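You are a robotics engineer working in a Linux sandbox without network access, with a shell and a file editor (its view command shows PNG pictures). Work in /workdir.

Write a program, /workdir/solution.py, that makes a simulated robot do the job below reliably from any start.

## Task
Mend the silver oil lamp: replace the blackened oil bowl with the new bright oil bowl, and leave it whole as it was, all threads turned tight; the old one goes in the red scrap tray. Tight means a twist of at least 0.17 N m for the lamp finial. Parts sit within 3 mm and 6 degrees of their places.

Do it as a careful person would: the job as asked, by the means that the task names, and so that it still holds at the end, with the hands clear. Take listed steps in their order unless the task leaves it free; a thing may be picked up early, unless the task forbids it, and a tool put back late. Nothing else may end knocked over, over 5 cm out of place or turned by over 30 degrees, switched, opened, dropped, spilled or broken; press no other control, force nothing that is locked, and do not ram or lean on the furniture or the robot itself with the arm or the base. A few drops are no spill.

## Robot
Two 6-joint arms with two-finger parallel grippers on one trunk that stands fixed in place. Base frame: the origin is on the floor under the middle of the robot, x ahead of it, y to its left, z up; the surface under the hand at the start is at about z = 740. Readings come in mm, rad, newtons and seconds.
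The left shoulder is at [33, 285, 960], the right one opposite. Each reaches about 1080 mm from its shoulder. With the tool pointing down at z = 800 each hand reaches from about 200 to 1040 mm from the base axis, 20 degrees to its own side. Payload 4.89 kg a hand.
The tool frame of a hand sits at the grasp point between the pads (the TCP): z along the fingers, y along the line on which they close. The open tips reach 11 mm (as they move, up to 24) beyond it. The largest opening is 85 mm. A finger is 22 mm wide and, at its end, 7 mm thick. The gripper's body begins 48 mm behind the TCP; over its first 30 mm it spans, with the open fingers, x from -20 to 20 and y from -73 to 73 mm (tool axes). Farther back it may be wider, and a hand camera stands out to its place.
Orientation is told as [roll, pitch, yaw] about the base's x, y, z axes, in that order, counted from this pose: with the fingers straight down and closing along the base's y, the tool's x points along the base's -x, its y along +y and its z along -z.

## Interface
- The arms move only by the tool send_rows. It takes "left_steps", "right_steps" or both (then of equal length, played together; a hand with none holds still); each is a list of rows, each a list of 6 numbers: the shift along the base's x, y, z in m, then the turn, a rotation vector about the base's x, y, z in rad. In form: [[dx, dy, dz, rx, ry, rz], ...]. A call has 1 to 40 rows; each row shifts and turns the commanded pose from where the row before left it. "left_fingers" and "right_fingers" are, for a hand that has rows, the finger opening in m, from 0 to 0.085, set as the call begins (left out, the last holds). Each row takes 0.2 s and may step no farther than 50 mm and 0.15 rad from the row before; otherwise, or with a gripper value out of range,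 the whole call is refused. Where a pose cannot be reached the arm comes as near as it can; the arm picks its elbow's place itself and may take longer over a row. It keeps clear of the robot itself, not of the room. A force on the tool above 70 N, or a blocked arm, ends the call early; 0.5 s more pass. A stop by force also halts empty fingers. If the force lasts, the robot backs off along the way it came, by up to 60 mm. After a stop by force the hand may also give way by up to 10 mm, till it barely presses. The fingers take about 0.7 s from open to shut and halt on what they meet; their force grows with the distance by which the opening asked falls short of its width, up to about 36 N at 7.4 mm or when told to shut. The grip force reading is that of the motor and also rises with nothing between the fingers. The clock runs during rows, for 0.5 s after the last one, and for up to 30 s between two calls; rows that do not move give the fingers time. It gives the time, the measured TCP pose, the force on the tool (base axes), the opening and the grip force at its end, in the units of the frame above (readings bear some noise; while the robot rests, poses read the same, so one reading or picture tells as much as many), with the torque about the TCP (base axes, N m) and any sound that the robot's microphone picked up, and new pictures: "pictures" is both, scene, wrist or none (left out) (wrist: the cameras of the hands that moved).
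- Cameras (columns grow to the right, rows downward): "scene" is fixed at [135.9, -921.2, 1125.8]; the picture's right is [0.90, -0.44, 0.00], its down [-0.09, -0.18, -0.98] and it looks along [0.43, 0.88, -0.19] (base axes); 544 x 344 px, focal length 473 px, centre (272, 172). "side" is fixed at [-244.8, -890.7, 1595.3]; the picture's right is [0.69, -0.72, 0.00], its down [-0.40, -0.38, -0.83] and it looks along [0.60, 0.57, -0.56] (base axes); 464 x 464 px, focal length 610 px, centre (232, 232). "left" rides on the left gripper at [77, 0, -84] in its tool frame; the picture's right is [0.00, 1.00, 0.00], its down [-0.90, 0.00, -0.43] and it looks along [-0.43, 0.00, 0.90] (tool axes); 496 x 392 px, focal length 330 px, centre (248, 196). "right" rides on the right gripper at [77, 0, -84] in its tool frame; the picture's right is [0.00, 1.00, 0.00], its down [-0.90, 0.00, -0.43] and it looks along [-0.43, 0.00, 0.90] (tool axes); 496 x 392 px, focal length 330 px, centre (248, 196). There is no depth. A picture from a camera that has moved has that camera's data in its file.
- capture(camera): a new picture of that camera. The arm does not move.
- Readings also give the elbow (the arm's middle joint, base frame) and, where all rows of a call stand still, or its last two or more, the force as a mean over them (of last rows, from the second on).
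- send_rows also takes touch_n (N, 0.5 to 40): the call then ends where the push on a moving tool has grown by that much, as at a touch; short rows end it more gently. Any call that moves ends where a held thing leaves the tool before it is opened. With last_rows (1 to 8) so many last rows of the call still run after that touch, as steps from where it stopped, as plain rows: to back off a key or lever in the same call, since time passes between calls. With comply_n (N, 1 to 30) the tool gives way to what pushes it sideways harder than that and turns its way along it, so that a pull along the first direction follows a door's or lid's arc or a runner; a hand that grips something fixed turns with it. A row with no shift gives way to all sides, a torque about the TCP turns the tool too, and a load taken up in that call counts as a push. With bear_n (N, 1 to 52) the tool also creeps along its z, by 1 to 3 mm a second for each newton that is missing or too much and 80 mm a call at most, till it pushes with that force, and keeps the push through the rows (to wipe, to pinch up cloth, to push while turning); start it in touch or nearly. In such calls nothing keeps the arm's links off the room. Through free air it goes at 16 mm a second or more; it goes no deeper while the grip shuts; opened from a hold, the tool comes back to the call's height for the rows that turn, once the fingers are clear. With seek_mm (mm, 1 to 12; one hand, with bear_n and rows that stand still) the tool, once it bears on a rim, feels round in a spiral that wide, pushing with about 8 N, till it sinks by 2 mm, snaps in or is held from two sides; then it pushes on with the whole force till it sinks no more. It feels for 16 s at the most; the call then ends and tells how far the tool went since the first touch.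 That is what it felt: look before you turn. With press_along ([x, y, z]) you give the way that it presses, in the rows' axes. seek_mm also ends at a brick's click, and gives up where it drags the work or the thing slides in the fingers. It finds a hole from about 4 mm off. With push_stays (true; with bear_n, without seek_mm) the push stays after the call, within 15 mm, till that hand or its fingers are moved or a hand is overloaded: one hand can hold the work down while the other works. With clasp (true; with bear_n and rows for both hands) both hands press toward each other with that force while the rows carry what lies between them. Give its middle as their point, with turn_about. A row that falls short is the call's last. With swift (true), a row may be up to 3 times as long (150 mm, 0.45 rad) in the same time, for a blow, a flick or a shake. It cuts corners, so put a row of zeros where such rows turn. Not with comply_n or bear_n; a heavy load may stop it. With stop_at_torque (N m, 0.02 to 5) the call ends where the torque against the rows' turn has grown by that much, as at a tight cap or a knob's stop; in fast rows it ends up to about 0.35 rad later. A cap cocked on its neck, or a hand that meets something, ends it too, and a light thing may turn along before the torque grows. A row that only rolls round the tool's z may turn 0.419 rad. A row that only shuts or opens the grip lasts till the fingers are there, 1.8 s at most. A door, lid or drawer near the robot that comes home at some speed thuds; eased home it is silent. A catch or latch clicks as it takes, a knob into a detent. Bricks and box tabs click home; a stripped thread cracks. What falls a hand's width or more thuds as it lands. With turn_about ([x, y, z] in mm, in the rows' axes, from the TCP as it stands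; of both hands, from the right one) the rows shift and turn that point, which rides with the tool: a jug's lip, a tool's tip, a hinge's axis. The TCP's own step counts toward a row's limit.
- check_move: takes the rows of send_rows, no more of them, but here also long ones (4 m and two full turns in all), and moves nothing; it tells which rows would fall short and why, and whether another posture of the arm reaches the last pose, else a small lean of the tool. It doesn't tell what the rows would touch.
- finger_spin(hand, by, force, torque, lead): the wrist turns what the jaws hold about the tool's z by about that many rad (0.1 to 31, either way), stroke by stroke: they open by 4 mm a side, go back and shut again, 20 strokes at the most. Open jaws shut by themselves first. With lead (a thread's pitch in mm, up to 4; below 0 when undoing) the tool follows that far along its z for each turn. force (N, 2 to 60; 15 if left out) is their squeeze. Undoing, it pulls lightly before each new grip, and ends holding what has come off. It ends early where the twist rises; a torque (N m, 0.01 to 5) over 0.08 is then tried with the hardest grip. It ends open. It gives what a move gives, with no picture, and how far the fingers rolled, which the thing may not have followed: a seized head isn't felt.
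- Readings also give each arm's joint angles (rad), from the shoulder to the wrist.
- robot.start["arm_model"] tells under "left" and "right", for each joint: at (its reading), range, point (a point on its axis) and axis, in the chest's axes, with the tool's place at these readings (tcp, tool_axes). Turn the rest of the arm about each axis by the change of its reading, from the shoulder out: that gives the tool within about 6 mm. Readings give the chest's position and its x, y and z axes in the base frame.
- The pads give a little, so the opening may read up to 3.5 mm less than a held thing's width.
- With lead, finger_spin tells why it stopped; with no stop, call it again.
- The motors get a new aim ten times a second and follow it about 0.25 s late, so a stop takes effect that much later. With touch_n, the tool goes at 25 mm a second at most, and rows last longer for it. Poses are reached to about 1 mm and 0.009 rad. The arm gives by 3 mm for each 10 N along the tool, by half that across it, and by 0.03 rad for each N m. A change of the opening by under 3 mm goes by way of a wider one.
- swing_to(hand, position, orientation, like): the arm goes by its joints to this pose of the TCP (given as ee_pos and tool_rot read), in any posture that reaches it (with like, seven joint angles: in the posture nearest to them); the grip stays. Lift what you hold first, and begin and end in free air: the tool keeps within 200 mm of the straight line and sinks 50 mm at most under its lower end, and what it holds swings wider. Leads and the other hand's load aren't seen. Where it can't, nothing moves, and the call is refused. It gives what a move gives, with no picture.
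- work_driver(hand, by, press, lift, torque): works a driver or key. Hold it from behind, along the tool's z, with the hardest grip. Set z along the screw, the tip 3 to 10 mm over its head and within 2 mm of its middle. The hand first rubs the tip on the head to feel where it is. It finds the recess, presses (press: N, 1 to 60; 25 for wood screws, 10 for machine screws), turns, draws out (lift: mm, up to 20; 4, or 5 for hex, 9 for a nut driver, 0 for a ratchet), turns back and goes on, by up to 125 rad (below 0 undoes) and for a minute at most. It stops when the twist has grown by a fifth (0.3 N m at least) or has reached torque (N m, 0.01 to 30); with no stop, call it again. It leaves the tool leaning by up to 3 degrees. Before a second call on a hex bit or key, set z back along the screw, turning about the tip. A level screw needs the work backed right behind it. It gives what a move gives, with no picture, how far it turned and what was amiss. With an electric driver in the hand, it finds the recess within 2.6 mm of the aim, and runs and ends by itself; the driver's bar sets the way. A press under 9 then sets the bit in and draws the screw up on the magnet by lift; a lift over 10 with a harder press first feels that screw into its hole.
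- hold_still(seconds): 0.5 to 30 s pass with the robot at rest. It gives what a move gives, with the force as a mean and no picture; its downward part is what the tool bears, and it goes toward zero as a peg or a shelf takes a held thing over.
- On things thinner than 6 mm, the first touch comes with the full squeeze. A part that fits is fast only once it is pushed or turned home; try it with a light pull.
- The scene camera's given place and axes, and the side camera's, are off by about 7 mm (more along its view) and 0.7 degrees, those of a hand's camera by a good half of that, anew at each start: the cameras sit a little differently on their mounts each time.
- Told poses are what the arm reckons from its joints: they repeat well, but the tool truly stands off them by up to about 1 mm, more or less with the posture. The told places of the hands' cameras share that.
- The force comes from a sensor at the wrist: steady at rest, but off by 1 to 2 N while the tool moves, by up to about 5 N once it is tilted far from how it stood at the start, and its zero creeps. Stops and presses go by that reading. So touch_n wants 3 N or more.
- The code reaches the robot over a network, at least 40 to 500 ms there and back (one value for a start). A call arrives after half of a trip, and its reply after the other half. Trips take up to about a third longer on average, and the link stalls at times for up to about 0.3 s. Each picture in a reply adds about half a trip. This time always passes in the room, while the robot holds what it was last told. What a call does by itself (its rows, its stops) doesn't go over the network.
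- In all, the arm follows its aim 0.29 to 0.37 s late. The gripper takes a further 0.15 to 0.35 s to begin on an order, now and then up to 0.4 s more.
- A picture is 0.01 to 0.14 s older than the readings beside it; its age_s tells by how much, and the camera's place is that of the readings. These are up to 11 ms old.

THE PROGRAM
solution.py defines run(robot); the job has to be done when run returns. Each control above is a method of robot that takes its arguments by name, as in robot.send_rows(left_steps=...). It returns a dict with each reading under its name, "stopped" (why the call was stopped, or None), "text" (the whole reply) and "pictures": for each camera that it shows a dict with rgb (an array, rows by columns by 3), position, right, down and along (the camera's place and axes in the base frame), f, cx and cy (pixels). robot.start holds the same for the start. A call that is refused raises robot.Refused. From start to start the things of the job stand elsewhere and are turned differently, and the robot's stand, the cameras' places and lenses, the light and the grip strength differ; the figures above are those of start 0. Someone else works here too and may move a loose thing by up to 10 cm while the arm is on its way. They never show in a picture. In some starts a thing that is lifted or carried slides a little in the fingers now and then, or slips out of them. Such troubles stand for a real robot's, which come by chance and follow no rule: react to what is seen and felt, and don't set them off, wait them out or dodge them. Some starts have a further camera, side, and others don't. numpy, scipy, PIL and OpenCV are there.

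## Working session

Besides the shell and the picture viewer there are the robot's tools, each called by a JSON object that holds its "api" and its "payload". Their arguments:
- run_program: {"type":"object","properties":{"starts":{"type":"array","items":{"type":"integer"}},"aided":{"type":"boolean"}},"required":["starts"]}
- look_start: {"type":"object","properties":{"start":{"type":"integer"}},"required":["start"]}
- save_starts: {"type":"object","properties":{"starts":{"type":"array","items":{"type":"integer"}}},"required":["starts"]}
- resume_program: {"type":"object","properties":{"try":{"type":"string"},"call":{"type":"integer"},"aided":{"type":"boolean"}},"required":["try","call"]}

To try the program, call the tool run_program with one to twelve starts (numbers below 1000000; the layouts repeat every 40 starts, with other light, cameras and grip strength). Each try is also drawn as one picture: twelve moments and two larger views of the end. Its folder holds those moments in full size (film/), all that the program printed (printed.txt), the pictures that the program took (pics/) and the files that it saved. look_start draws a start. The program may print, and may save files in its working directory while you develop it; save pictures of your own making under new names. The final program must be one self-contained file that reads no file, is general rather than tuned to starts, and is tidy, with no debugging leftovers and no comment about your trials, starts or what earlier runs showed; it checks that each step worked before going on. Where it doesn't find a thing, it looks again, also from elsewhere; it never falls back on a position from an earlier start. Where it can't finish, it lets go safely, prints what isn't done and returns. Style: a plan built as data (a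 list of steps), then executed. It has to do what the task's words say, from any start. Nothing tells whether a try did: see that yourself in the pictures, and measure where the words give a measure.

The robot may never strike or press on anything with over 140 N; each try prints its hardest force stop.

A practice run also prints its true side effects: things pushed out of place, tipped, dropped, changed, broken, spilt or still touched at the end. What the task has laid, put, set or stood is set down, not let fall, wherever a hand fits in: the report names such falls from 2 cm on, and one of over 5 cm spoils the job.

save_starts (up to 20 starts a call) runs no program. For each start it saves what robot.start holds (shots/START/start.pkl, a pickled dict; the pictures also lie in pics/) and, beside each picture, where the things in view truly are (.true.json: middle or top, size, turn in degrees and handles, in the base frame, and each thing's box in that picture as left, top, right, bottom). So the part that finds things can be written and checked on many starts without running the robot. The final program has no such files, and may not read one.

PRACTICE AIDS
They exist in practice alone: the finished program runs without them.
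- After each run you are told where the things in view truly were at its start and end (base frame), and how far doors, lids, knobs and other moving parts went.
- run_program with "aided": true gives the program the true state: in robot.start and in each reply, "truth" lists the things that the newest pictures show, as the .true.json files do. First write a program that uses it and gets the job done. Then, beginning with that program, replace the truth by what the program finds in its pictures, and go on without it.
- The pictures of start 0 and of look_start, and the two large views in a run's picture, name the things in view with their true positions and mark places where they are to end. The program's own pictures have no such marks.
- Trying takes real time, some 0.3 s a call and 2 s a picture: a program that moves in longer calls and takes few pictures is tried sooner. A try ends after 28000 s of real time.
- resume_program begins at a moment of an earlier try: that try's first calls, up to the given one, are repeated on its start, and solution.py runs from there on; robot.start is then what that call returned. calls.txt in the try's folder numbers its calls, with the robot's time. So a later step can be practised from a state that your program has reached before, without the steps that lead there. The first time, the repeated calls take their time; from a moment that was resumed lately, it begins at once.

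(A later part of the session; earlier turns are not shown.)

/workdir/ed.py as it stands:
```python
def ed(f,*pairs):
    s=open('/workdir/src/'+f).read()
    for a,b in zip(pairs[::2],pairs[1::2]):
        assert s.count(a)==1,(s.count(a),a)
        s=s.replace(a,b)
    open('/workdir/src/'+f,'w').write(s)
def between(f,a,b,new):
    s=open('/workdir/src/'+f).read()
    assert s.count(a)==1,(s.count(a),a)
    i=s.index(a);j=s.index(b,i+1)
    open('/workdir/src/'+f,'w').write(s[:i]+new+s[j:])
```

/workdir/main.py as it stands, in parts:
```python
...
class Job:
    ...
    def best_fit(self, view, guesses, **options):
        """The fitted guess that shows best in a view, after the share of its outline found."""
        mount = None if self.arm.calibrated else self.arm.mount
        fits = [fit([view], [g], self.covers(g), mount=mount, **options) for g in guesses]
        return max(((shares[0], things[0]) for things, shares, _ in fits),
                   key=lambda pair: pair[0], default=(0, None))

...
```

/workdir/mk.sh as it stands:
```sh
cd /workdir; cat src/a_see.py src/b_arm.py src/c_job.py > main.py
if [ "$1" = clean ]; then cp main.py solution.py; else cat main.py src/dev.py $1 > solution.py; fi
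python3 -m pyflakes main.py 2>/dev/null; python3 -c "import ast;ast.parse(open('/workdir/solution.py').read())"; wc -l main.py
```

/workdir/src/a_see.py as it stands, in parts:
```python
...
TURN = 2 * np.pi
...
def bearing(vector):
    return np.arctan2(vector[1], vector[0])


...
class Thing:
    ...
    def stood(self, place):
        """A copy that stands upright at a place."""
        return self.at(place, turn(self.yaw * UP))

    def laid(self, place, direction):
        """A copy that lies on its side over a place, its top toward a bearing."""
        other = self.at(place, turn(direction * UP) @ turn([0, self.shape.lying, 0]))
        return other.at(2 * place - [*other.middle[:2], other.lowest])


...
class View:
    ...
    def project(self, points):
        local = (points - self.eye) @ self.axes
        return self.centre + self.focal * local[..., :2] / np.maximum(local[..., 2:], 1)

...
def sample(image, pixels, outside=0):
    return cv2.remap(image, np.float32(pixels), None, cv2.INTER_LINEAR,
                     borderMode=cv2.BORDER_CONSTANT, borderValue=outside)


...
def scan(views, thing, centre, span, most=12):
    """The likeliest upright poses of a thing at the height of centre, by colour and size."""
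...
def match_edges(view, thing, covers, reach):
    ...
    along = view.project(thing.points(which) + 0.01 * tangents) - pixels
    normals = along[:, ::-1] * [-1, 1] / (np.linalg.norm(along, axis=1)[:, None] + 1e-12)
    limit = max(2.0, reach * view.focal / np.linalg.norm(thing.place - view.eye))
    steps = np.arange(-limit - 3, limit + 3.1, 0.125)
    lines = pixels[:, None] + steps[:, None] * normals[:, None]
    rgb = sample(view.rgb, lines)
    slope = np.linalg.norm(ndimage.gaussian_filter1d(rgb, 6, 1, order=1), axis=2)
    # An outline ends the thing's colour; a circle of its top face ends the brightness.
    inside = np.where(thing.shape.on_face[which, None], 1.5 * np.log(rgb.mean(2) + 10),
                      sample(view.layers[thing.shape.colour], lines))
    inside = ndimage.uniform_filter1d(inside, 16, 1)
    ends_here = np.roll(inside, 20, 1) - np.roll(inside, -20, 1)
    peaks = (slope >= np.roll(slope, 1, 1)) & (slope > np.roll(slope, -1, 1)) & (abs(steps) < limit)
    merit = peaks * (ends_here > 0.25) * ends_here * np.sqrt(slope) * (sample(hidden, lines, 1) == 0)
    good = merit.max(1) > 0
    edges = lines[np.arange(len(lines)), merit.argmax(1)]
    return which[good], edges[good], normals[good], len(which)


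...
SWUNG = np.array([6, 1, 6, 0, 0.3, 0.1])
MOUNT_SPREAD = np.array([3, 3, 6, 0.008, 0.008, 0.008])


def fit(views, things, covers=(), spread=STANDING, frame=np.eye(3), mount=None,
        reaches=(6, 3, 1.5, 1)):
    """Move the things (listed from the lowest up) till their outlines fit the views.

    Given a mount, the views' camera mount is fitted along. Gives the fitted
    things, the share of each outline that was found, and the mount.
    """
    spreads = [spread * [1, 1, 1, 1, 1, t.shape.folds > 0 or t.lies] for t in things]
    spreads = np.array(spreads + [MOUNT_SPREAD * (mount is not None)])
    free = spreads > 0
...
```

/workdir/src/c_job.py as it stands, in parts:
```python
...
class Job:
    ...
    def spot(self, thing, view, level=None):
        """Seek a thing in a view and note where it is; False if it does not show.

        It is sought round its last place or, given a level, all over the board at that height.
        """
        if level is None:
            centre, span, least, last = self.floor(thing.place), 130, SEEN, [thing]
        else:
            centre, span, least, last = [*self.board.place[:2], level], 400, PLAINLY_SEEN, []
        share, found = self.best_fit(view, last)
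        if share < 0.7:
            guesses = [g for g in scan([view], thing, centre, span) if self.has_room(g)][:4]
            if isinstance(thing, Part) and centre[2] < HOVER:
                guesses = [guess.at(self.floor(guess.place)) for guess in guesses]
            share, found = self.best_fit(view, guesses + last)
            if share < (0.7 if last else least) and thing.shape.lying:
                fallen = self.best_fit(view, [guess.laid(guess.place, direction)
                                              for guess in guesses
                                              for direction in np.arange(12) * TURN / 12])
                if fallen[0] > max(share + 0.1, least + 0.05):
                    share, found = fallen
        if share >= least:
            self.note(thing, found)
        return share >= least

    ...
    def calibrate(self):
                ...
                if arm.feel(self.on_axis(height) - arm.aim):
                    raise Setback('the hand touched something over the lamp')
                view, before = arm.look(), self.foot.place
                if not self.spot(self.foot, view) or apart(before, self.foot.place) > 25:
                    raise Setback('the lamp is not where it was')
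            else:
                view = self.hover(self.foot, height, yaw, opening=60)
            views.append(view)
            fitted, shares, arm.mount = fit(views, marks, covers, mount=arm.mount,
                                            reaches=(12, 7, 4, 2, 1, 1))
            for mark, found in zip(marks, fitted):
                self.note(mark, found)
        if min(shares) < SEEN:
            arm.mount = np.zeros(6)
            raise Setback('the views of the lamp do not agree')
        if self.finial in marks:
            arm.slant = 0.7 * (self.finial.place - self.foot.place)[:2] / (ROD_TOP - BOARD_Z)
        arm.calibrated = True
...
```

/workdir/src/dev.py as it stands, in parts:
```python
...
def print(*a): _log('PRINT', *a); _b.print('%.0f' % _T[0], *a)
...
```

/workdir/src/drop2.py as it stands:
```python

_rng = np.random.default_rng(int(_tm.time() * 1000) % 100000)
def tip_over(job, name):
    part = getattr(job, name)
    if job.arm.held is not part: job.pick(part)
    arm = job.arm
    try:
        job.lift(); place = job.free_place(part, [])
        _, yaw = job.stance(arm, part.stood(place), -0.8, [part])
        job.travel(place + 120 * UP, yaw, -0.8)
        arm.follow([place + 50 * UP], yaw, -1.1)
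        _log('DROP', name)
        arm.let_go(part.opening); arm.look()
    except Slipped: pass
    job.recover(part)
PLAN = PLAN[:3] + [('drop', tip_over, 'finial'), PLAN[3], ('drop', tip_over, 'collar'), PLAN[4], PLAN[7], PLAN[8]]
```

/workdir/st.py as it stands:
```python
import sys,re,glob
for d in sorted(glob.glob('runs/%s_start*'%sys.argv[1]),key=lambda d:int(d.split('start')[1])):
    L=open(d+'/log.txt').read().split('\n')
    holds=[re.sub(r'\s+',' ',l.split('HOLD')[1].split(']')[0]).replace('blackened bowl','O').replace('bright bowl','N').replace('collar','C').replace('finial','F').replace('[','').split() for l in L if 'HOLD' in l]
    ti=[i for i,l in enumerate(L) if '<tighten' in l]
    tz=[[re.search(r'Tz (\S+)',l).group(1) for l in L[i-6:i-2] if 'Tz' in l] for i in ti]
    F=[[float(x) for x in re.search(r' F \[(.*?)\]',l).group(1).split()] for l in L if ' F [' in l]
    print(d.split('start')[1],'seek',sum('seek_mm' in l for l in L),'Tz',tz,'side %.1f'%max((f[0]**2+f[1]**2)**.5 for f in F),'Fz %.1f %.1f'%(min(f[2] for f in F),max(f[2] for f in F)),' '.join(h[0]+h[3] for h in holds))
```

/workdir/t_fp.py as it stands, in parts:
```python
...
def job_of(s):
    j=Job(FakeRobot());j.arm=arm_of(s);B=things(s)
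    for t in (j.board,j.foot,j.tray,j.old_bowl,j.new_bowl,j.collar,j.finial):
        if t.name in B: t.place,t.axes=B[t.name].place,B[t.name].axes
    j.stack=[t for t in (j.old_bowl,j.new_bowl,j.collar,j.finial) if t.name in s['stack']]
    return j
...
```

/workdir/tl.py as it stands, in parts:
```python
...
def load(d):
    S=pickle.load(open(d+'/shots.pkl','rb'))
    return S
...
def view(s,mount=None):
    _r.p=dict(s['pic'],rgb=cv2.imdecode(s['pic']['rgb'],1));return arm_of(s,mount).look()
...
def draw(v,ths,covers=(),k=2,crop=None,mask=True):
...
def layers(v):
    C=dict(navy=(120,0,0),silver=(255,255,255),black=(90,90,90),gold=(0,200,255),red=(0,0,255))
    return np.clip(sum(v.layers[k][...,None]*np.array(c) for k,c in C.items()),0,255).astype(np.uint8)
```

{"api": "run_program", "payload": {"starts": [16,17,18,19,20,21,22,23,24,25], "aided": true}}

```text
start 16: the program ran to its end; ended at 484 s after 253 calls; force stops 0; side effects: none; picture: runs/017_start16/film.png
truly, at the start (base frame, mm): lamp foot middle [396.0, -9.0, 846.0], turned -74.0 degrees; lamp stem middle [396.0, -9.0, 825.0], turned -74.0 degrees; bright oil bowl middle [578.0, -31.0, 769.0], turned -171.0 degrees; fluted lamp collar middle [396.0, -9.0, 914.0], turned -74.0 degrees; lamp finial middle [396.0, -9.0, 949.0], turned -74.0 degrees; blackened oil bowl middle [396.0, -9.0, 883.0], turned -74.0 degrees; scrap tray top [423.0, -178.0, 756.0], turned 103.0 degrees; red scrap tray middle [423.0, -178.0, 764.0], turned 103.0 degrees; blue work t-shirt middle [649.0, 340.0, 790.0], its own corners (two of the hem, then the upper outer ends) [[606.0, 241.0, 746.0], [625.0, 274.0, 745.0], [689.0, 244.0, 774.0], [674.0, 244.0, 748.0]], the middle of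 its top edge [670.0, 399.0, 822.0], 13% lying open; lamp leaflet middle [771.0, -163.0, 873.0], turned -81.0 degrees; blue work board middle [465.0, -100.0, 746.0], turned -90.0 degrees
truly, at the end (base frame, mm): lamp foot middle [397.0, -8.0, 846.0], turned -74.0 degrees; lamp stem middle [397.0, -8.0, 825.0], turned -74.0 degrees; bright oil bowl middle [398.0, -8.0, 883.0], turned -146.0 degrees; fluted lamp collar middle [397.0, -8.0, 914.0], turned -75.0 degrees; lamp finial middle [397.0, -8.0, 949.0], turned 24.0 degrees; blackened oil bowl middle [422.0, -178.0, 773.0], turned -94.0 degrees; scrap tray top [423.0, -178.0, 756.0], turned 103.0 degrees
484 The lamp is mended and the blackened bowl is in the scrap tray.

start 17: the program ran to its end; ended at 508 s after 269 calls; force stops 0; side effects: none; picture: runs/017_start17/film.png
truly, at the start (base frame, mm): lamp foot middle [348.0, -45.0, 846.0], turned -115.0 degrees; lamp stem middle [348.0, -45.0, 825.0], turned -115.0 degrees; bright oil bowl middle [477.0, 130.0, 769.0], turned -173.0 degrees; fluted lamp collar middle [348.0, -45.0, 914.0], turned -115.0 degrees; lamp finial middle [348.0, -45.0, 949.0], turned -115.0 degrees; blackened oil bowl middle [348.0, -45.0, 883.0], turned -115.0 degrees; scrap tray top [405.0, -210.0, 756.0], turned -90.0 degrees; folded blue t-shirt middle [646.0, -536.0, 769.0], turned -89.0 degrees; red scrap tray middle [405.0, -210.0, 764.0], turned -90.0 degrees
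truly, at the end (base frame, mm): lamp foot middle [349.0, -45.0, 846.0], turned -116.0 degrees; lamp stem middle [349.0, -45.0, 825.0], turned -116.0 degrees; bright oil bowl middle [348.0, -45.0, 883.0], turned 171.0 degrees; fluted lamp collar middle [349.0, -45.0, 914.0], turned -116.0 degrees; lamp finial middle [349.0, -45.0, 949.0], turned -12.0 degrees; blackened oil bowl middle [405.0, -209.0, 773.0], turned -141.0 degrees; scrap tray top [405.0, -210.0, 756.0], turned -90.0 degrees; folded blue t-shirt middle [646.0, -536.0, 769.0], turned -89.0 degrees
508 The lamp is mended and the blackened bowl is in the scrap tray.

start 18: the program ran to its end; ended at 578 s after 269 calls; force stops 0; side effects: none; picture: runs/017_start18/film.png
truly, at the start (base frame, mm): lamp foot middle [470.0, -65.0, 846.0], turned -84.0 degrees; lamp stem middle [470.0, -65.0, 825.0], turned -84.0 degrees; bright oil bowl middle [453.0, 113.0, 769.0], turned -46.0 degrees; fluted lamp collar middle [470.0, -65.0, 914.0], turned -84.0 degrees; lamp finial middle [470.0, -65.0, 949.0], turned -84.0 degrees; blackened oil bowl middle [470.0, -65.0, 883.0], turned -84.0 degrees; scrap tray top [405.0, -210.0, 756.0], turned -90.0 degrees; lamp leaflet middle [706.0, 28.0, 873.0], turned -93.0 degrees; red scrap tray middle [405.0, -210.0, 764.0], turned -90.0 degrees
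truly, at the end (base frame, mm): lamp foot middle [471.0, -64.0, 846.0], turned -82.0 degrees; lamp stem middle [471.0, -64.0, 825.0], turned -82.0 degrees; bright oil bowl middle [470.0, -64.0, 883.0], turned -83.0 degrees; fluted lamp collar middle [471.0, -64.0, 914.0], turned -82.0 degrees; lamp finial middle [471.0, -64.0, 949.0], turned 12.0 degrees; blackened oil bowl middle [405.0, -212.0, 773.0], turned -100.0 degrees; scrap tray top [405.0, -210.0, 756.0], turned -90.0 degrees; folded blue t-shirt middle [645.0, -536.0, 769.0], turned -90.0 degrees
578 The lamp is mended and the blackened bowl is in the scrap tray.

start 19: the program ran to its end; ended at 584 s after 279 calls; force stops 0; side effects: none; picture: runs/017_start19/film.png
truly, at the start (base frame, mm): lamp foot middle [425.0, -51.0, 846.0], turned -95.0 degrees; lamp stem middle [425.0, -51.0, 825.0], turned -95.0 degrees; bright oil bowl middle [589.0, -24.0, 769.0], turned 115.0 degrees; fluted lamp collar middle [425.0, -51.0, 914.0], turned -95.0 degrees; lamp finial middle [425.0, -51.0, 949.0], turned -95.0 degrees; blackened oil bowl middle [425.0, -51.0, 883.0], turned -95.0 degrees; scrap tray top [455.0, -210.0, 756.0], turned -90.0 degrees; red scrap tray middle [455.0, -210.0, 764.0], turned -90.0 degrees; blue work board middle [465.0, -50.0, 746.0], turned -90.0 degrees
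truly, at the end (base frame, mm): lamp foot middle [426.0, -50.0, 846.0], turned -94.0 degrees; lamp stem middle [426.0, -50.0, 825.0], turned -94.0 degrees; bright oil bowl middle [425.0, -50.0, 883.0], turned 121.0 degrees; fluted lamp collar middle [426.0, -51.0, 914.0], turned -96.0 degrees; lamp finial middle [426.0, -50.0, 949.0], turned 15.0 degrees; blackened oil bowl middle [454.0, -210.0, 773.0], turned -115.0 degrees; scrap tray top [455.0, -210.0, 756.0], turned -90.0 degrees
583 The lamp is mended and the blackened bowl is in the scrap tray.

start 20: the program ran to its end; ended at 570 s after 260 calls; force stops 0; side effects: none; picture: runs/017_start20/film.png
truly, at the start (base frame, mm): lamp foot middle [336.0, -4.0, 846.0], turned -122.0 degrees; lamp stem middle [336.0, -4.0, 825.0], turned -122.0 degrees; bright oil bowl middle [522.0, 86.0, 769.0], turned -164.0 degrees; fluted lamp collar middle [336.0, -4.0, 914.0], turned -122.0 degrees; lamp finial middle [336.0, -4.0, 949.0], turned -122.0 degrees; blackened oil bowl middle [336.0, -4.0, 883.0], turned -122.0 degrees; scrap tray top [405.0, -210.0, 756.0], turned -90.0 degrees; red scrap tray middle [405.0, -210.0, 764.0], turned -90.0 degrees; lamp leaflet middle [762.0, -83.0, 873.0], turned -73.0 degrees; blue work t-shirt middle [599.0, 390.0, 790.0], its own corners (two of the hem, then the upper outer ends) [[556.0, 291.0, 746.0], [575.0, 324.0, 745.0], [639.0, 294.0, 774.0], [624.0, 294.0, 748.0]], the middle of its top edge [620.0, 449.0, 822.0], 13% lying open
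truly, at the end (base frame, mm): lamp foot middle [337.0, -3.0, 846.0], turned -122.0 degrees; lamp stem middle [337.0, -3.0, 825.0], turned -122.0 degrees; bright oil bowl middle [337.0, -3.0, 883.0], turned 165.0 degrees; fluted lamp collar middle [337.0, -3.0, 914.0], turned -122.0 degrees; lamp finial middle [337.0, -3.0, 949.0], turned -9.0 degrees; blackened oil bowl middle [405.0, -209.0, 773.0], turned -151.0 degrees; scrap tray top [405.0, -210.0, 756.0], turned -90.0 degrees; folded blue t-shirt middle [645.0, -536.0, 769.0], turned -90.0 degrees
570 The lamp is mended and the blackened bowl is in the scrap tray.

start 21: the program ran to its end; ended at 612 s after 286 calls; force stops 0; side effects: none; picture: runs/017_start21/film.png
truly, at the start (base frame, mm): lamp foot middle [810.0, 17.0, 846.0], turned -76.0 degrees; lamp stem middle [810.0, 17.0, 825.0], turned -76.0 degrees; bright oil bowl middle [916.0, 148.0, 769.0], turned -81.0 degrees; fluted lamp collar middle [810.0, 17.0, 914.0], turned -76.0 degrees; lamp finial middle [810.0, 17.0, 949.0], turned -76.0 degrees; blackened oil bowl middle [810.0, 17.0, 883.0], turned -76.0 degrees; scrap tray top [1001.0, -74.0, 756.0], turned -45.0 degrees
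truly, at the end (base frame, mm): lamp foot middle [810.0, 17.0, 846.0], turned -76.0 degrees; lamp stem middle [810.0, 17.0, 825.0], turned -76.0 degrees; bright oil bowl middle [811.0, 16.0, 883.0], turned -77.0 degrees; fluted lamp collar middle [810.0, 17.0, 914.0], turned -76.0 degrees; lamp finial middle [810.0, 17.0, 949.0], turned 29.0 degrees; blackened oil bowl middle [1005.0, -68.0, 773.0], turned -83.0 degrees; scrap tray top [1001.0, -74.0, 756.0], turned -45.0 degrees; wooden cloth tray middle [608.0, 672.0, 750.0], turned 45.0 degrees
611 The lamp is mended and the blackened bowl is in the scrap tray.

start 22: the program ran to its end; ended at 526 s after 257 calls; force stops 0; side effects: none; picture: runs/017_start22/film.png
truly, at the start (base frame, mm): lamp foot middle [509.0, -61.0, 846.0], turned -82.0 degrees; lamp stem middle [509.0, -61.0, 825.0], turned -82.0 degrees; bright oil bowl middle [461.0, 87.0, 769.0], turned 21.0 degrees; fluted lamp collar middle [509.0, -61.0, 914.0], turned -82.0 degrees; lamp finial middle [509.0, -61.0, 949.0], turned -82.0 degrees; blackened oil bowl middle [509.0, -61.0, 883.0], turned -82.0 degrees; scrap tray top [455.0, -210.0, 756.0], turned -90.0 degrees; lamp leaflet middle [783.0, 13.0, 873.0], turned -82.0 degrees; blue work board middle [465.0, -50.0, 746.0], turned -90.0 degrees; red scrap tray middle [455.0, -210.0, 764.0], turned -90.0 degrees; blue work t-shirt middle [649.0, 390.0, 790.0], its own corners (two of the hem, then the upper outer ends) [[606.0, 291.0, 746.0], [625.0, 324.0, 745.0], [689.0, 294.0, 774.0], [674.0, 294.0, 748.0]], the middle of its top edge [670.0, 449.0, 822.0], 13% lying open
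truly, at the end (base frame, mm): lamp foot middle [510.0, -61.0, 846.0], turned -82.0 degrees; lamp stem middle [510.0, -61.0, 825.0], turned -82.0 degrees; bright oil bowl middle [510.0, -60.0, 883.0], turned -9.0 degrees; fluted lamp collar middle [510.0, -60.0, 914.0], turned -83.0 degrees; lamp finial middle [510.0, -61.0, 949.0], turned 3.0 degrees; blackened oil bowl middle [455.0, -210.0, 773.0], turned -97.0 degrees; scrap tray top [455.0, -210.0, 756.0], turned -90.0 degrees
526 The lamp is mended and the blackened bowl is in the scrap tray.

start 23: the program ran to its end; ended at 515 s after 267 calls; force stops 0; side effects: none; picture: runs/017_start23/film.png
truly, at the start (base frame, mm): lamp foot middle [333.0, 10.0, 846.0], turned -59.0 degrees; lamp stem middle [333.0, 10.0, 825.0], turned -59.0 degrees; bright oil bowl middle [535.0, 1.0, 769.0], turned -93.0 degrees; fluted lamp collar middle [333.0, 10.0, 914.0], turned -59.0 degrees; lamp finial middle [333.0, 10.0, 949.0], turned -59.0 degrees; blackened oil bowl middle [333.0, 10.0, 883.0], turned -59.0 degrees; scrap tray top [405.0, -210.0, 756.0], turned -90.0 degrees; blue work t-shirt middle [599.0, 391.0, 790.0], its own corners (two of the hem, then the upper outer ends) [[556.0, 292.0, 746.0], [574.0, 324.0, 745.0], [639.0, 294.0, 774.0], [624.0, 294.0, 748.0]], the middle of its top edge [620.0, 450.0, 822.0], 13% lying open; red scrap tray middle [405.0, -210.0, 764.0], turned -90.0 degrees; washing basket middle [685.0, 394.0, 770.0], turned -90.0 degrees; folded blue t-shirt middle [646.0, -536.0, 769.0], turned -89.0 degrees
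truly, at the end (base frame, mm): lamp foot middle [334.0, 12.0, 846.0], turned -60.0 degrees; lamp stem middle [334.0, 12.0, 825.0], turned -60.0 degrees; bright oil bowl middle [334.0, 12.0, 883.0], turned -62.0 degrees; fluted lamp collar middle [334.0, 12.0, 914.0], turned -60.0 degrees; lamp finial middle [334.0, 12.0, 949.0], turned 28.0 degrees; blackened oil bowl middle [405.0, -211.0, 773.0], turned -90.0 degrees; scrap tray top [405.0, -210.0, 756.0], turned -90.0 degrees; folded blue t-shirt middle [646.0, -536.0, 769.0], turned -89.0 degrees
514 The lamp is mended and the blackened bowl is in the scrap tray.

start 24: the program ran to its end; ended at 499 s after 261 calls; force stops 0; side effects: none; picture: runs/017_start24/film.png
truly, at the start (base frame, mm): lamp foot middle [341.0, -34.0, 846.0], turned -112.0 degrees; lamp stem middle [341.0, -34.0, 825.0], turned -112.0 degrees; bright oil bowl middle [394.0, 132.0, 769.0], turned -89.0 degrees; fluted lamp collar middle [341.0, -34.0, 914.0], turned -112.0 degrees; lamp finial middle [341.0, -34.0, 949.0], turned -112.0 degrees; blackened oil bowl middle [341.0, -34.0, 883.0], turned -112.0 degrees; scrap tray top [405.0, -210.0, 756.0], turned -90.0 degrees; blue work t-shirt middle [599.0, 390.0, 790.0], its own corners (two of the hem, then the upper outer ends) [[556.0, 291.0, 746.0], [575.0, 324.0, 745.0], [639.0, 294.0, 774.0], [624.0, 294.0, 748.0]], the middle of its top edge [620.0, 449.0, 822.0], 13% lying open; red scrap tray middle [405.0, -210.0, 764.0], turned -90.0 degrees; lamp leaflet middle [748.0, 29.0, 873.0], turned -100.0 degrees
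truly, at the end (base frame, mm): lamp foot middle [342.0, -33.0, 846.0], turned -113.0 degrees; lamp stem middle [342.0, -33.0, 825.0], turned -113.0 degrees; bright oil bowl middle [342.0, -33.0, 883.0], turned -113.0 degrees; fluted lamp collar middle [342.0, -32.0, 914.0], turned -113.0 degrees; lamp finial middle [342.0, -33.0, 949.0], turned -14.0 degrees; blackened oil bowl middle [405.0, -210.0, 773.0], turned -138.0 degrees; scrap tray top [405.0, -210.0, 756.0], turned -90.0 degrees; folded blue t-shirt middle [645.0, -536.0, 769.0], turned -90.0 degrees
499 The lamp is mended and the blackened bowl is in the scrap tray.

start 25: the program ran to its end; ended at 548 s after 292 calls; force stops 0; side effects: none; picture: runs/017_start25/film.png
truly, at the start (base frame, mm): lamp foot middle [801.0, 19.0, 846.0], turned -29.0 degrees; lamp stem middle [801.0, 19.0, 825.0], turned -29.0 degrees; bright oil bowl middle [907.0, 171.0, 769.0], turned 141.0 degrees; fluted lamp collar middle [801.0, 19.0, 914.0], turned -29.0 degrees; lamp finial middle [801.0, 19.0, 949.0], turned -29.0 degrees; blackened oil bowl middle [801.0, 19.0, 883.0], turned -29.0 degrees; scrap tray top [1001.0, -74.0, 756.0], turned -45.0 degrees
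truly, at the end (base frame, mm): lamp foot middle [801.0, 19.0, 846.0], turned -29.0 degrees; lamp stem middle [801.0, 19.0, 825.0], turned -30.0 degrees; bright oil bowl middle [802.0, 19.0, 883.0], turned 113.0 degrees; fluted lamp collar middle [801.0, 19.0, 914.0], turned -30.0 degrees; lamp finial middle [801.0, 19.0, 949.0], turned 71.0 degrees; blackened oil bowl middle [1000.0, -74.0, 773.0], turned -39.0 degrees; scrap tray top [1001.0, -74.0, 756.0], turned -45.0 degrees; wooden cloth tray middle [608.0, 672.0, 750.0], turned 45.0 degrees
548 The lamp is mended and the blackened bowl is in the scrap tray.
```

```bash
cd /workdir && python3 st.py 017 && grep -h "DROP\|PRINT" runs/016_start*/log.txt | head -60; ls runs | tail -30
```

```text
16 seek 0 Tz [['0.18', '0.21', '0.24', '0.27']] side 2.1 Fz -1.2 10.5 F22.5 C24.9 C24.9 O32.3 O32. N31.9 N31.7 C24.3 C24.3 F24.5 F24.4
17 seek 0 Tz [['0.16', '0.2', '0.25', '0.26']] side 3.1 Fz -1.4 10.3 F21.7 C24.1 C23.4 O31.9 O31.5 N32.6 N32.6 C25.1 C25.1 F24.1 F23.8
18 seek 1 Tz [['0.14', '0.2', '0.22', '0.26']] side 3.3 Fz -1.6 7.7 F20.8 C24.4 C24. O31.9 O31.5 N32.2 N32.1 C24.8 C24.9 F24.2 F23.9
19 seek 0 Tz [['0.15', '0.18', '0.24', '0.23']] side 3.8 Fz -2.0 10.0 F22.1 C24.9 C24.3 O32.2 O31.9 N32. N31.8 C25. C25.1 F24.3 F24.1
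20 seek 0 Tz [['0.14', '0.17', '0.22', '0.25']] side 3.6 Fz -1.5 9.7 F22.9 C25. C29.3 O32.2 O31.9 N32.4 N37.8 C24.5 C24.5 F24.4 F23.4
21 seek 0 Tz [['0.18', '0.23', '0.23', '0.27']] side 2.4 Fz -2.4 5.9 F21.9 C24.5 C24.7 O33.1 O33. N32.5 N32.4 C24.2 C24.2 F25.1 F25.2
22 seek 0 Tz [['0.2', '0.21', '0.25', '0.28']] side 2.0 Fz -3.2 8.6 F21.9 C24.1 C24.1 O32.3 O31.8 N32.6 N32.6 C24.4 C24.5 F24.6 F24.5
23 seek 0 Tz [['0.17', '0.17', '0.22', '0.25']] side 3.5 Fz -1.0 8.4 F21.7 C24.2 C23.4 O32.6 O32. N31.5 N35. C24.8 C24.8 F24.1 F24.
24 seek 0 Tz [['0.14', '0.2', '0.25', '0.22']] side 3.2 Fz -1.9 11.0 F22.1 C24.7 C24.5 O32. O31.8 N31.7 N31.7 C25.1 C25.1 F24.6 F24.3
25 seek 0 Tz [['0.19', '0.2', '0.24', '0.28']] side 2.6 Fz -2.4 6.7 F21.1 C24.4 C24.1 O33.4 O32.9 N31.9 N31.8 C24.5 C24.5 F24.2 F24.2
 178.1 DROP finial
 254.2 DROP collar
 322.5 PRINT Setback: the collar is not between the fingers.
 342.5 PRINT Setback: the collar has rolled on.
 353.6 PRINT Setback: the collar has rolled on.
 371.3 PRINT Setback: the collar has rolled on.
 389.1 PRINT Setback: the collar is not between the fingers.
 398.8 PRINT Setback: the collar has rolled on.
 417.7 PRINT Setback: the collar is not between the fingers.
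 436.1 PRINT Setback: the collar has rolled on.
 452.5 PRINT Setback: the collar is not between the fingers.
 472.1 PRINT Setback: the collar has rolled on.
 472.1 PRINT Stopped: the collar has rolled on.
 472.1 PRINT Not done: stand the collar on the board; put the collar back on the rod; put the finial back on the rod.
 168.7 DROP finial
 242.4 DROP collar
 269.5 PRINT Setback: the collar has rolled on.
 282.4 PRINT Setback: the collar has rolled on.
 290.9 PRINT Setback: the collar has rolled on.
 351.8 PRINT Setback: the collar does not show from close by.
 359.7 PRINT Setback: the collar is not as it was last seen.
 370.3 PRINT Setback: the collar is not as it was last seen.
 381.6 PRINT Setback: the collar has rolled on.
 392.9 PRINT Setback: the collar has rolled on.
 412.8 PRINT Setback: the collar has rolled on.
 426.8 PRINT Setback: the collar has rolled on.
 426.8 PRINT Stopped: the collar has rolled on.
 426.8 PRINT Not done: stand the collar on the board; put the collar back on the rod; put the finial back on the rod.
 165.0 DROP finial
 234.3 DROP collar
 258.3 PRINT Setback: the collar has rolled on.
 278.9 PRINT Setback: the collar has rolled on.
 290.4 PRINT Setback: the collar has rolled on.
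 325.6 PRINT Setback: the collar has rolled on.
 337.0 PRINT Setback: the collar has rolled on.
 423.1 PRINT Setback: the collar has rolled on.
 434.4 PRINT Setback: the collar has rolled on.
 486.8 PRINT Stopped: the collar is nowhere to be seen.
 486.8 PRINT Not done: stand the collar on the board; put the collar back on the rod; put the finial back on the rod.
 148.9 DROP finial
 157.5 PRINT Setback: the finial is not as it was last seen.
 216.0 DROP collar
 280.0 PRINT Setback: the collar has rolled on.
 287.3 PRINT Setback: the collar has rolled on.
 295.3 PRINT Setback: the collar has rolled on.
 315.5 PRINT Setback: the collar has rolled on.
 323.4 PRINT Setback: the collar has rolled on.
 343.6 PRINT Setback: the collar has rolled on.
 350.6 PRINT Setback: the collar has rolled on.
 406.2 PRINT Setback: the collar does not show from close by.
 414.0 PRINT Setback: the collar has rolled on.
 433.7 PRINT Setback: the collar has rolled on.
 433.7 PRINT Stopped: the collar has rolled on.
 433.7 PRINT Not done: stand the collar on the board; put the collar back on the rod; put the finial back on the rod.
 202.6 DROP finial
 286.6 DROP collar
 320.9 PRINT Setback: the collar is not between the fingers.
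 342.3 PRINT Setback: the collar is not between the fingers.
 394.8 PRINT Setback: the collar lies on its side.
 423.3 PRINT Setback: the collar has rolled on.
013_start7
014_start10
014_start11
014_start12
014_start13
014_start14
014_start15
014_start8
014_start9
015_start16
015_start17
015_start18
015_start19
015_start20
015_start22
016_start21
016_start23
016_start24
016_start26
016_start27
017_start16
017_start17
017_start18
017_start19
017_start20
017_start21
017_start22
017_start23
017_start24
017_start25
```

```bash
cd /workdir && cat > t_col.py <<'E'
from t_fp import *
ims=[]
for d in sorted(glob.glob('runs/016_start*')):
    S=load(d)
    ks=[i for i,s in enumerate(S) if any(t['name']=='fluted lamp collar' and t.get('tilt',0)>40 for t in s['truth'])]
    n=0
    for i in ks:
        s=S[i];v=view(s);j=job_of(s);j.arm.calibrated=True
        tr=[t for t in s['truth'] if t['name']=='fluted lamp collar'][0];c=np.array(tr['centre'])
        p=v.project(c)
        if not(0<p[0]<496 and 0<p[1]<392) or c[2]>790: continue
        g=scan([v],j.collar.stood(c),np.array([*c[:2],752.]),40,1)
        if not g: print(d,i,'no guess');continue
        st=j.best_fit(v,g)[0]
        rs=[j.best_fit(v,[g[0].laid(g[0].place,a)]) for a in np.arange(12)*TURN/12]
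        sh,t=max(rs,key=lambda r:r[0])
        print(d[-7:],i,'dist %.0f'%np.linalg.norm(c-v.eye),'stand %.2f lie %.2f'%(st,sh),t.place+14*t.axes[:,2]-c,'dir %.0f'%np.degrees(bearing(t.axes[:,2])),'tilt',tr['tilt'],c,' '.join('%.0f'%(100*r[0]) for r in rs))
        n+=1
        if n<5: ims.append(cv2.resize(draw(v,[t],k=3,crop=(c,50*170/np.linalg.norm(c-v.eye))),(260,260)))
        if n>6: break
print(tr)
while len(ims)%4: ims.append(ims[0]*0)
cv2.imwrite('v/col2.png',np.vstack([np.hstack(ims[i:i+4]) for i in range(0,len(ims),4)]))
E
python3 t_col.py
```

```text
start21 21 dist 158 stand 0.20 lie 0.52 [-0.1 -0.7  1.3] dir 53 tilt 70 [788. 175. 767.] 28 52 23 25 27 29 26 23 31 24 22 28
start21 22 dist 209 stand 0.32 lie 0.64 [-0.6 -0.1  1.3] dir 51 tilt 70 [788. 175. 767.] 23 21 64 24 30 35 30 33 25 16 27 27
start21 23 dist 535 stand 0.56 lie 0.58 [0.6 3.6 1.3] dir -120 tilt 70 [788. 175. 767.] 44 55 52 40 31 45 49 47 58 47 36 37
start21 24 dist 545 stand 0.42 lie 0.66 [0.5 1.1 1.3] dir 49 tilt 70 [788. 175. 767.] 27 66 66 51 39 55 40 62 45 65 40 38
start21 25 dist 534 stand 0.53 lie 0.58 [-0.8  0.7  1.3] dir 49 tilt 70 [788. 175. 767.] 47 56 58 40 38 48 44 56 55 45 41 41
start21 27 dist 533 stand 0.58 lie 0.61 [-1.1  0.6  1.3] dir 50 tilt 70 [788. 175. 767.] 43 60 61 44 38 37 45 50 58 58 49 47
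start21 28 dist 546 stand 0.39 lie 0.59 [0.8 3.4 1.3] dir -103 tilt 70 [788. 175. 767.] 40 51 56 56 45 44 54 53 55 59 32 42
start23 21 dist 153 stand 0.18 lie 0.58 [-0.1  0.1  1.3] dir -67 tilt 70 [401. 127. 767.] 15 35 28 14 16 25 14 37 25 28 58 17
start23 22 dist 205 stand 0.34 lie 0.29 [-1.2  2.7  1.3] dir 178 tilt 70 [401. 127. 767.] 25 27 20 21 22 29 29 21 18 19 29 23
start23 23 dist 523 stand 0.44 lie 0.46 [4.1 2.3 1.3] dir 178 tilt 70 [401. 127. 767.] 35 40 36 43 41 38 46 40 45 37 42 36
start23 24 dist 226 stand 0.39 lie 0.72 [-0.  -0.2  1.3] dir -67 tilt 70 [401. 127. 767.] 19 30 23 31 28 27 30 29 22 23 72 23
start23 25 dist 226 stand 0.40 lie 0.72 [-0.  -0.2  1.3] dir -67 tilt 70 [401. 127. 767.] 16 21 30 29 27 23 32 32 25 27 72 28
start23 26 dist 226 stand 0.35 lie 0.85 [-0.4  0.   1.3] dir -67 tilt 70 [401. 127. 767.] 25 30 26 25 29 27 26 33 26 84 85 27
start23 27 dist 225 stand 0.34 lie 0.90 [-0.1  0.1  1.3] dir -67 tilt 70 [401. 127. 767.] 26 27 24 28 29 23 28 29 26 89 90 27
start24 21 dist 152 stand 0.32 lie 0.58 [-0.7 -0.1  1.3] dir -65 tilt 70 [544.  79. 767.] 26 24 23 15 26 29 22 23 31 29 58 30
start24 22 dist 203 stand 0.27 lie 0.82 [-1.1 -0.5  1.3] dir -64 tilt 70 [544.  79. 767.] 37 30 26 18 28 38 27 23 28 26 82 31
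start24 23 dist 527 stand 0.45 lie 0.53 [2.2 0.6 1.3] dir 159 tilt 70 [544.  79. 767.] 50 40 43 39 41 53 52 40 46 38 46 40
start24 24 dist 221 stand 0.39 lie 0.84 [-0.4 -0.1  1.3] dir -64 tilt 70 [544.  79. 767.] 26 29 25 28 31 31 30 28 30 84 83 35
start24 25 dist 221 stand 0.37 lie 0.83 [-0.3  0.1  1.3] dir -64 tilt 70 [544.  79. 767.] 26 37 29 29 32 28 32 25 29 82 83 34
start24 26 dist 204 stand 0.31 lie 0.52 [-0.9  1.2  1.3] dir -65 tilt 70 [544.  79. 767.] 31 25 26 34 39 44 25 25 33 40 52 33
start24 27 dist 518 stand 0.49 lie 0.53 [ 0.2 -0.4  1.3] dir 120 tilt 70 [544.  79. 767.] 42 43 37 41 53 50 50 45 48 42 53 42
start26 22 dist 151 stand 0.32 lie 0.24 [-3.1  0.3  1.3] dir 156 tilt 70 [331. 105. 767.] 22 18 14 16 17 24 19 14 19 21 9 18
start26 23 dist 203 stand 0.36 lie 0.35 [-1.8  2.4  1.3] dir -87 tilt 70 [331. 105. 767.] 23 17 21 20 19 18 30 17 18 35 17 18
start26 24 dist 527 stand 0.50 lie 0.54 [ 1.7 -1.8  1.3] dir 13 tilt 70 [331. 105. 767.] 53 54 40 28 34 34 40 46 43 40 35 35
start26 25 dist 538 stand 0.45 lie 0.49 [1.3 0.2 1.3] dir -129 tilt 70 [331. 105. 767.] 49 44 47 49 37 38 41 44 49 40 48 39
start26 26 dist 509 stand 0.41 lie 0.45 [-1.9  1.7  1.3] dir -100 tilt 70 [331. 105. 767.] 33 45 29 32 37 40 43 45 44 45 33 30
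start26 27 dist 619 stand 0.43 lie 0.66 [-1.5  1.2  1.3] dir 30 tilt 70 [331. 105. 767.] 27 66 63 29 29 41 48 50 28 28 30 30
start26 28 dist 527 stand 0.47 lie 0.54 [-0.3  1.4  1.3] dir 14 tilt 70 [331. 105. 767.] 54 53 36 35 47 48 44 47 48 36 29 36
start27 21 dist 158 stand 0.35 lie 0.23 [-1.7  0.   1.3] dir 62 tilt 70 [582. 139. 767.] 12 14 23 19 19 16 19 17 19 14 20 16
start27 22 dist 211 stand 0.36 lie 0.30 [-1.6  0.8  1.3] dir 142 tilt 70 [582. 139. 767.] 16 13 24 24 13 30 16 24 22 22 22 20
start27 23 dist 536 stand 0.46 lie 0.70 [0.  1.  1.3] dir -41 tilt 70 [582. 139. 767.] 43 45 49 53 46 54 47 52 50 45 70 70
start27 24 dist 217 stand 0.26 lie 0.81 [ 1.2 -1.   1.3] dir -43 tilt 70 [582. 139. 767.] 36 28 28 34 36 41 32 37 36 29 65 81
start27 25 dist 130 stand 0.20 lie 0.48 [-7.2  6.5  1.3] dir 138 tilt 70 [582. 139. 767.] 11 17 25 26 48 47 47 24 24 14 20 24
start27 26 dist 232 stand 0.35 lie 0.81 [0.5 0.2 1.3] dir -44 tilt 70 [582. 139. 767.] 28 20 32 20 26 28 34 38 26 35 80 81
start27 27 dist 134 stand 0.22 lie 0.24 [-0.6  3.6  1.3] dir -156 tilt 70 [582. 139. 767.] 17 17 23 15 9 17 17 24 17 16 17 22
{'name': 'fluted lamp collar', 'centre': [582.0, 139.0, 767.0], 'size': [30.0, 32.0, 28.0], 'yaw': -140.0, 'tilt': 70, 'foot_top_z': [744.0, 791.0]}
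```

View /workdir/v/col2.png

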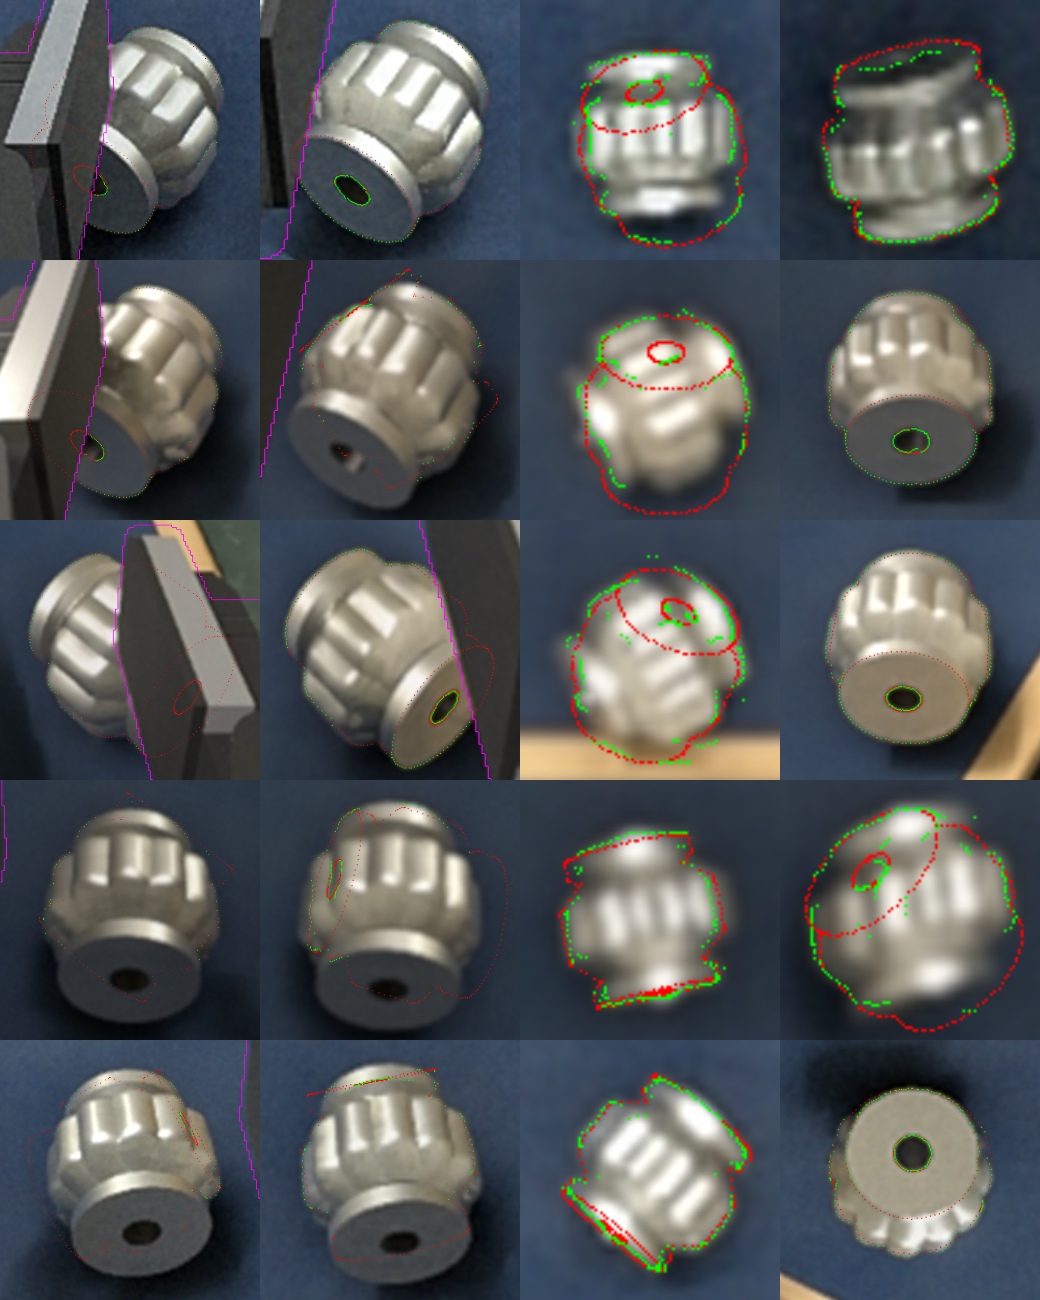

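```bash
cd /workdir && python3 - <<'E'
from ed import *
ed('src/a_see.py',"""    inside = np.where(thing.shape.on_face[which, None], 1.5 * np.log(rgb.mean(2) + 10),
                      sample(view.layers[thing.shape.colour], lines))
""","""    # The top face of a part that lies on its side may be in deep shade.
    own = view.layers[thing.shape.colour]
    own = np.maximum(own, view.layers['black']) if thing.lies else own
    inside = np.where(thing.shape.on_face[which, None], 1.5 * np.log(rgb.mean(2) + 10),
                      sample(own, lines))
""")
E
sh mk.sh; sed -i 's/j.best_fit(v,\[g\[0\].laid(g\[0\].place,a)\])/j.best_fit(v,[g[0].laid(g[0].place,a)],reaches=(12,7,4,2,1))/' t_col.py; python3 t_col.py
```

```text
1269 main.py
start21 21 dist 158 stand 0.20 lie 0.57 [-0.5 -0.4  1.3] dir 51 tilt 70 [788. 175. 767.] 35 57 53 26 22 30 27 23 30 21 23 29
start21 22 dist 209 stand 0.32 lie 0.65 [-0.5 -0.1  1.3] dir 51 tilt 70 [788. 175. 767.] 23 65 64 24 32 32 28 26 22 26 20 28
start21 23 dist 535 stand 0.56 lie 0.53 [-4.   4.1  1.3] dir -73 tilt 70 [788. 175. 767.] 40 41 51 37 35 47 42 51 49 53 50 37
start21 24 dist 545 stand 0.42 lie 0.66 [0.3 1.2 1.3] dir 50 tilt 70 [788. 175. 767.] 39 65 66 56 58 56 63 58 58 62 39 38
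start21 25 dist 534 stand 0.53 lie 0.57 [-0.9  0.8  1.3] dir 49 tilt 70 [788. 175. 767.] 43 41 57 40 36 50 54 55 53 46 46 40
start21 27 dist 533 stand 0.58 lie 0.61 [-1.1  0.5  1.3] dir 51 tilt 70 [788. 175. 767.] 43 61 36 49 48 52 51 52 58 60 57 44
start21 28 dist 546 stand 0.39 lie 0.62 [0.9 3.4 1.3] dir -102 tilt 70 [788. 175. 767.] 38 61 61 55 51 51 53 47 46 62 42 45
start23 21 dist 153 stand 0.18 lie 0.59 [-0.1  0.1  1.3] dir -67 tilt 70 [401. 127. 767.] 17 35 27 25 19 23 18 28 34 59 59 17
start23 22 dist 205 stand 0.34 lie 0.30 [-2.2  2.2  1.3] dir 16 tilt 70 [401. 127. 767.] 30 28 21 21 24 24 29 23 17 24 28 21
start23 23 dist 523 stand 0.44 lie 0.48 [0.8 1.  1.3] dir -64 tilt 70 [401. 127. 767.] 34 37 36 40 43 35 47 44 44 47 48 30
start23 24 dist 226 stand 0.39 lie 0.72 [ 0.  -0.2  1.3] dir -67 tilt 70 [401. 127. 767.] 20 24 21 27 28 25 32 32 21 72 72 25
start23 25 dist 226 stand 0.40 lie 0.72 [-0.  -0.2  1.3] dir -67 tilt 70 [401. 127. 767.] 15 30 21 30 27 23 30 26 27 70 72 25
start23 26 dist 226 stand 0.35 lie 0.87 [-0.4  0.   1.3] dir -67 tilt 70 [401. 127. 767.] 20 26 28 23 33 26 32 24 26 87 86 25
start23 27 dist 225 stand 0.34 lie 0.91 [-0.   0.1  1.3] dir -67 tilt 70 [401. 127. 767.] 25 23 25 28 27 27 32 22 30 90 91 24
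start24 21 dist 152 stand 0.32 lie 0.60 [-0.7 -0.2  1.3] dir -65 tilt 70 [544.  79. 767.] 30 23 22 22 25 25 24 23 32 32 60 24
start24 22 dist 203 stand 0.27 lie 0.82 [-1.  -0.5  1.3] dir -64 tilt 70 [544.  79. 767.] 40 30 39 26 28 30 27 29 32 82 82 81
start24 23 dist 527 stand 0.45 lie 0.55 [2.6 1.3 1.3] dir 168 tilt 70 [544.  79. 767.] 26 40 33 37 41 55 53 46 45 47 46 33
start24 24 dist 221 stand 0.39 lie 0.84 [-0.4 -0.1  1.3] dir -64 tilt 70 [544.  79. 767.] 32 30 25 30 28 29 31 28 29 84 83 76
start24 25 dist 221 stand 0.37 lie 0.83 [-0.3  0.1  1.3] dir -64 tilt 70 [544.  79. 767.] 24 35 29 27 32 31 32 28 28 82 83 54
start24 26 dist 204 stand 0.31 lie 0.52 [-0.9  1.2  1.3] dir -64 tilt 70 [544.  79. 767.] 24 29 31 42 39 44 25 26 31 39 52 31
start24 27 dist 518 stand 0.49 lie 0.54 [1.7 1.1 1.3] dir 166 tilt 70 [544.  79. 767.] 42 43 38 39 52 54 52 48 47 34 53 47
start26 22 dist 151 stand 0.32 lie 0.61 [0.7 0.2 1.3] dir 12 tilt 70 [331. 105. 767.] 61 22 16 13 20 25 19 22 19 22 20 15
start26 23 dist 203 stand 0.36 lie 0.60 [0.8 0.  1.3] dir 12 tilt 70 [331. 105. 767.] 60 60 20 18 20 22 30 19 14 34 27 16
start26 24 dist 527 stand 0.50 lie 0.55 [ 2.  -2.   1.3] dir 15 tilt 70 [331. 105. 767.] 50 55 49 50 47 47 47 48 46 44 35 34
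start26 25 dist 538 stand 0.45 lie 0.49 [-0.3 -1.1  1.3] dir 18 tilt 70 [331. 105. 767.] 49 46 41 48 38 37 34 40 40 38 42 40
start26 26 dist 509 stand 0.41 lie 0.47 [-1.9  1.7  1.3] dir -101 tilt 70 [331. 105. 767.] 39 34 41 39 26 33 41 45 45 47 32 28
start26 27 dist 619 stand 0.43 lie 0.66 [-1.5  1.2  1.3] dir 30 tilt 70 [331. 105. 767.] 53 66 66 61 56 42 54 52 58 56 39 42
start26 28 dist 527 stand 0.47 lie 0.53 [-0.3  1.4  1.3] dir 14 tilt 70 [331. 105. 767.] 53 41 36 34 42 40 49 49 50 46 46 25
start27 21 dist 158 stand 0.35 lie 0.64 [0.4 0.1 1.3] dir -44 tilt 70 [582. 139. 767.] 16 20 18 18 19 16 21 22 19 17 64 64
start27 22 dist 211 stand 0.36 lie 0.62 [ 0.3 -0.3  1.3] dir -44 tilt 70 [582. 139. 767.] 18 14 23 21 15 30 24 22 28 21 62 62
start27 23 dist 536 stand 0.46 lie 0.70 [0.  1.  1.3] dir -42 tilt 70 [582. 139. 767.] 40 46 51 45 44 52 50 49 45 46 70 70
start27 24 dist 217 stand 0.26 lie 0.81 [ 1.3 -0.9  1.3] dir -43 tilt 70 [582. 139. 767.] 81 27 28 41 36 38 29 37 36 20 81 81
start27 25 dist 130 stand 0.20 lie 0.58 [ 3.2 -0.9  1.3] dir -49 tilt 70 [582. 139. 767.] 33 21 22 48 47 51 49 26 24 14 58 58
start27 26 dist 232 stand 0.35 lie 0.82 [0.5 0.2 1.3] dir -44 tilt 70 [582. 139. 767.] 38 21 31 22 31 30 36 28 30 30 82 82
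start27 27 dist 134 stand 0.22 lie 0.24 [-2.6  6.6  1.3] dir -91 tilt 70 [582. 139. 767.] 16 22 23 17 13 17 20 20 18 24 20 20
{'name': 'fluted lamp collar', 'centre': [582.0, 139.0, 767.0], 'size': [30.0, 32.0, 28.0], 'yaw': -140.0, 'tilt': 70, 'foot_top_z': [744.0, 791.0]}Traceback (most recent call last):
  File "<stdin>", line 2, in <module>
  File "/workdir/ed.py", line 2, in ed
    s=open('/workdir/src/'+f).read()
      ~~~~^^^^^^^^^^^^^^^^^^^
FileNotFoundError: [Errno 2] No such file or directory: '/workdir/src/src/a_see.py'
```

```bash
cd /workdir && python3 - <<'E'
from ed import *
ed('a_see.py',"""MOUNT_SPREAD = np.array([3, 3, 6, 0.008, 0.008, 0.008])
""","""MOUNT_SPREAD = np.array([3, 3, 6, 0.008, 0.008, 0.008])
# How far edges are sought, round by round, after a close guess and after a rough one.
CLOSE, ROUGH = (6, 3, 1.5, 1), (12, 7, 4, 2, 1, 1)
""","""mount=None,
        reaches=(6, 3, 1.5, 1)):""","""mount=None, reaches=CLOSE):""")
ed('c_job.py',"""                fallen = self.best_fit(view, [guess.laid(guess.place, direction)
                                              for guess in guesses
                                              for direction in np.arange(12) * TURN / 12])
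""","""                guesses = [g.laid(g.place, i * TURN / 12) for g in guesses for i in range(12)]
                fallen = self.best_fit(view, guesses, reaches=ROUGH)
""","""mount=arm.mount,
                                            reaches=(12, 7, 4, 2, 1, 1))""","""mount=arm.mount, reaches=ROUGH)""")
E
sed -i "s/PLAN = PLAN\[:3\] + .*/PLAN = PLAN[:4] + [('drop', tip_over, 'collar'), PLAN[4], PLAN[7]]/" src/drop2.py; sh mk.sh src/drop2.py
```

```text
1268 main.py
```

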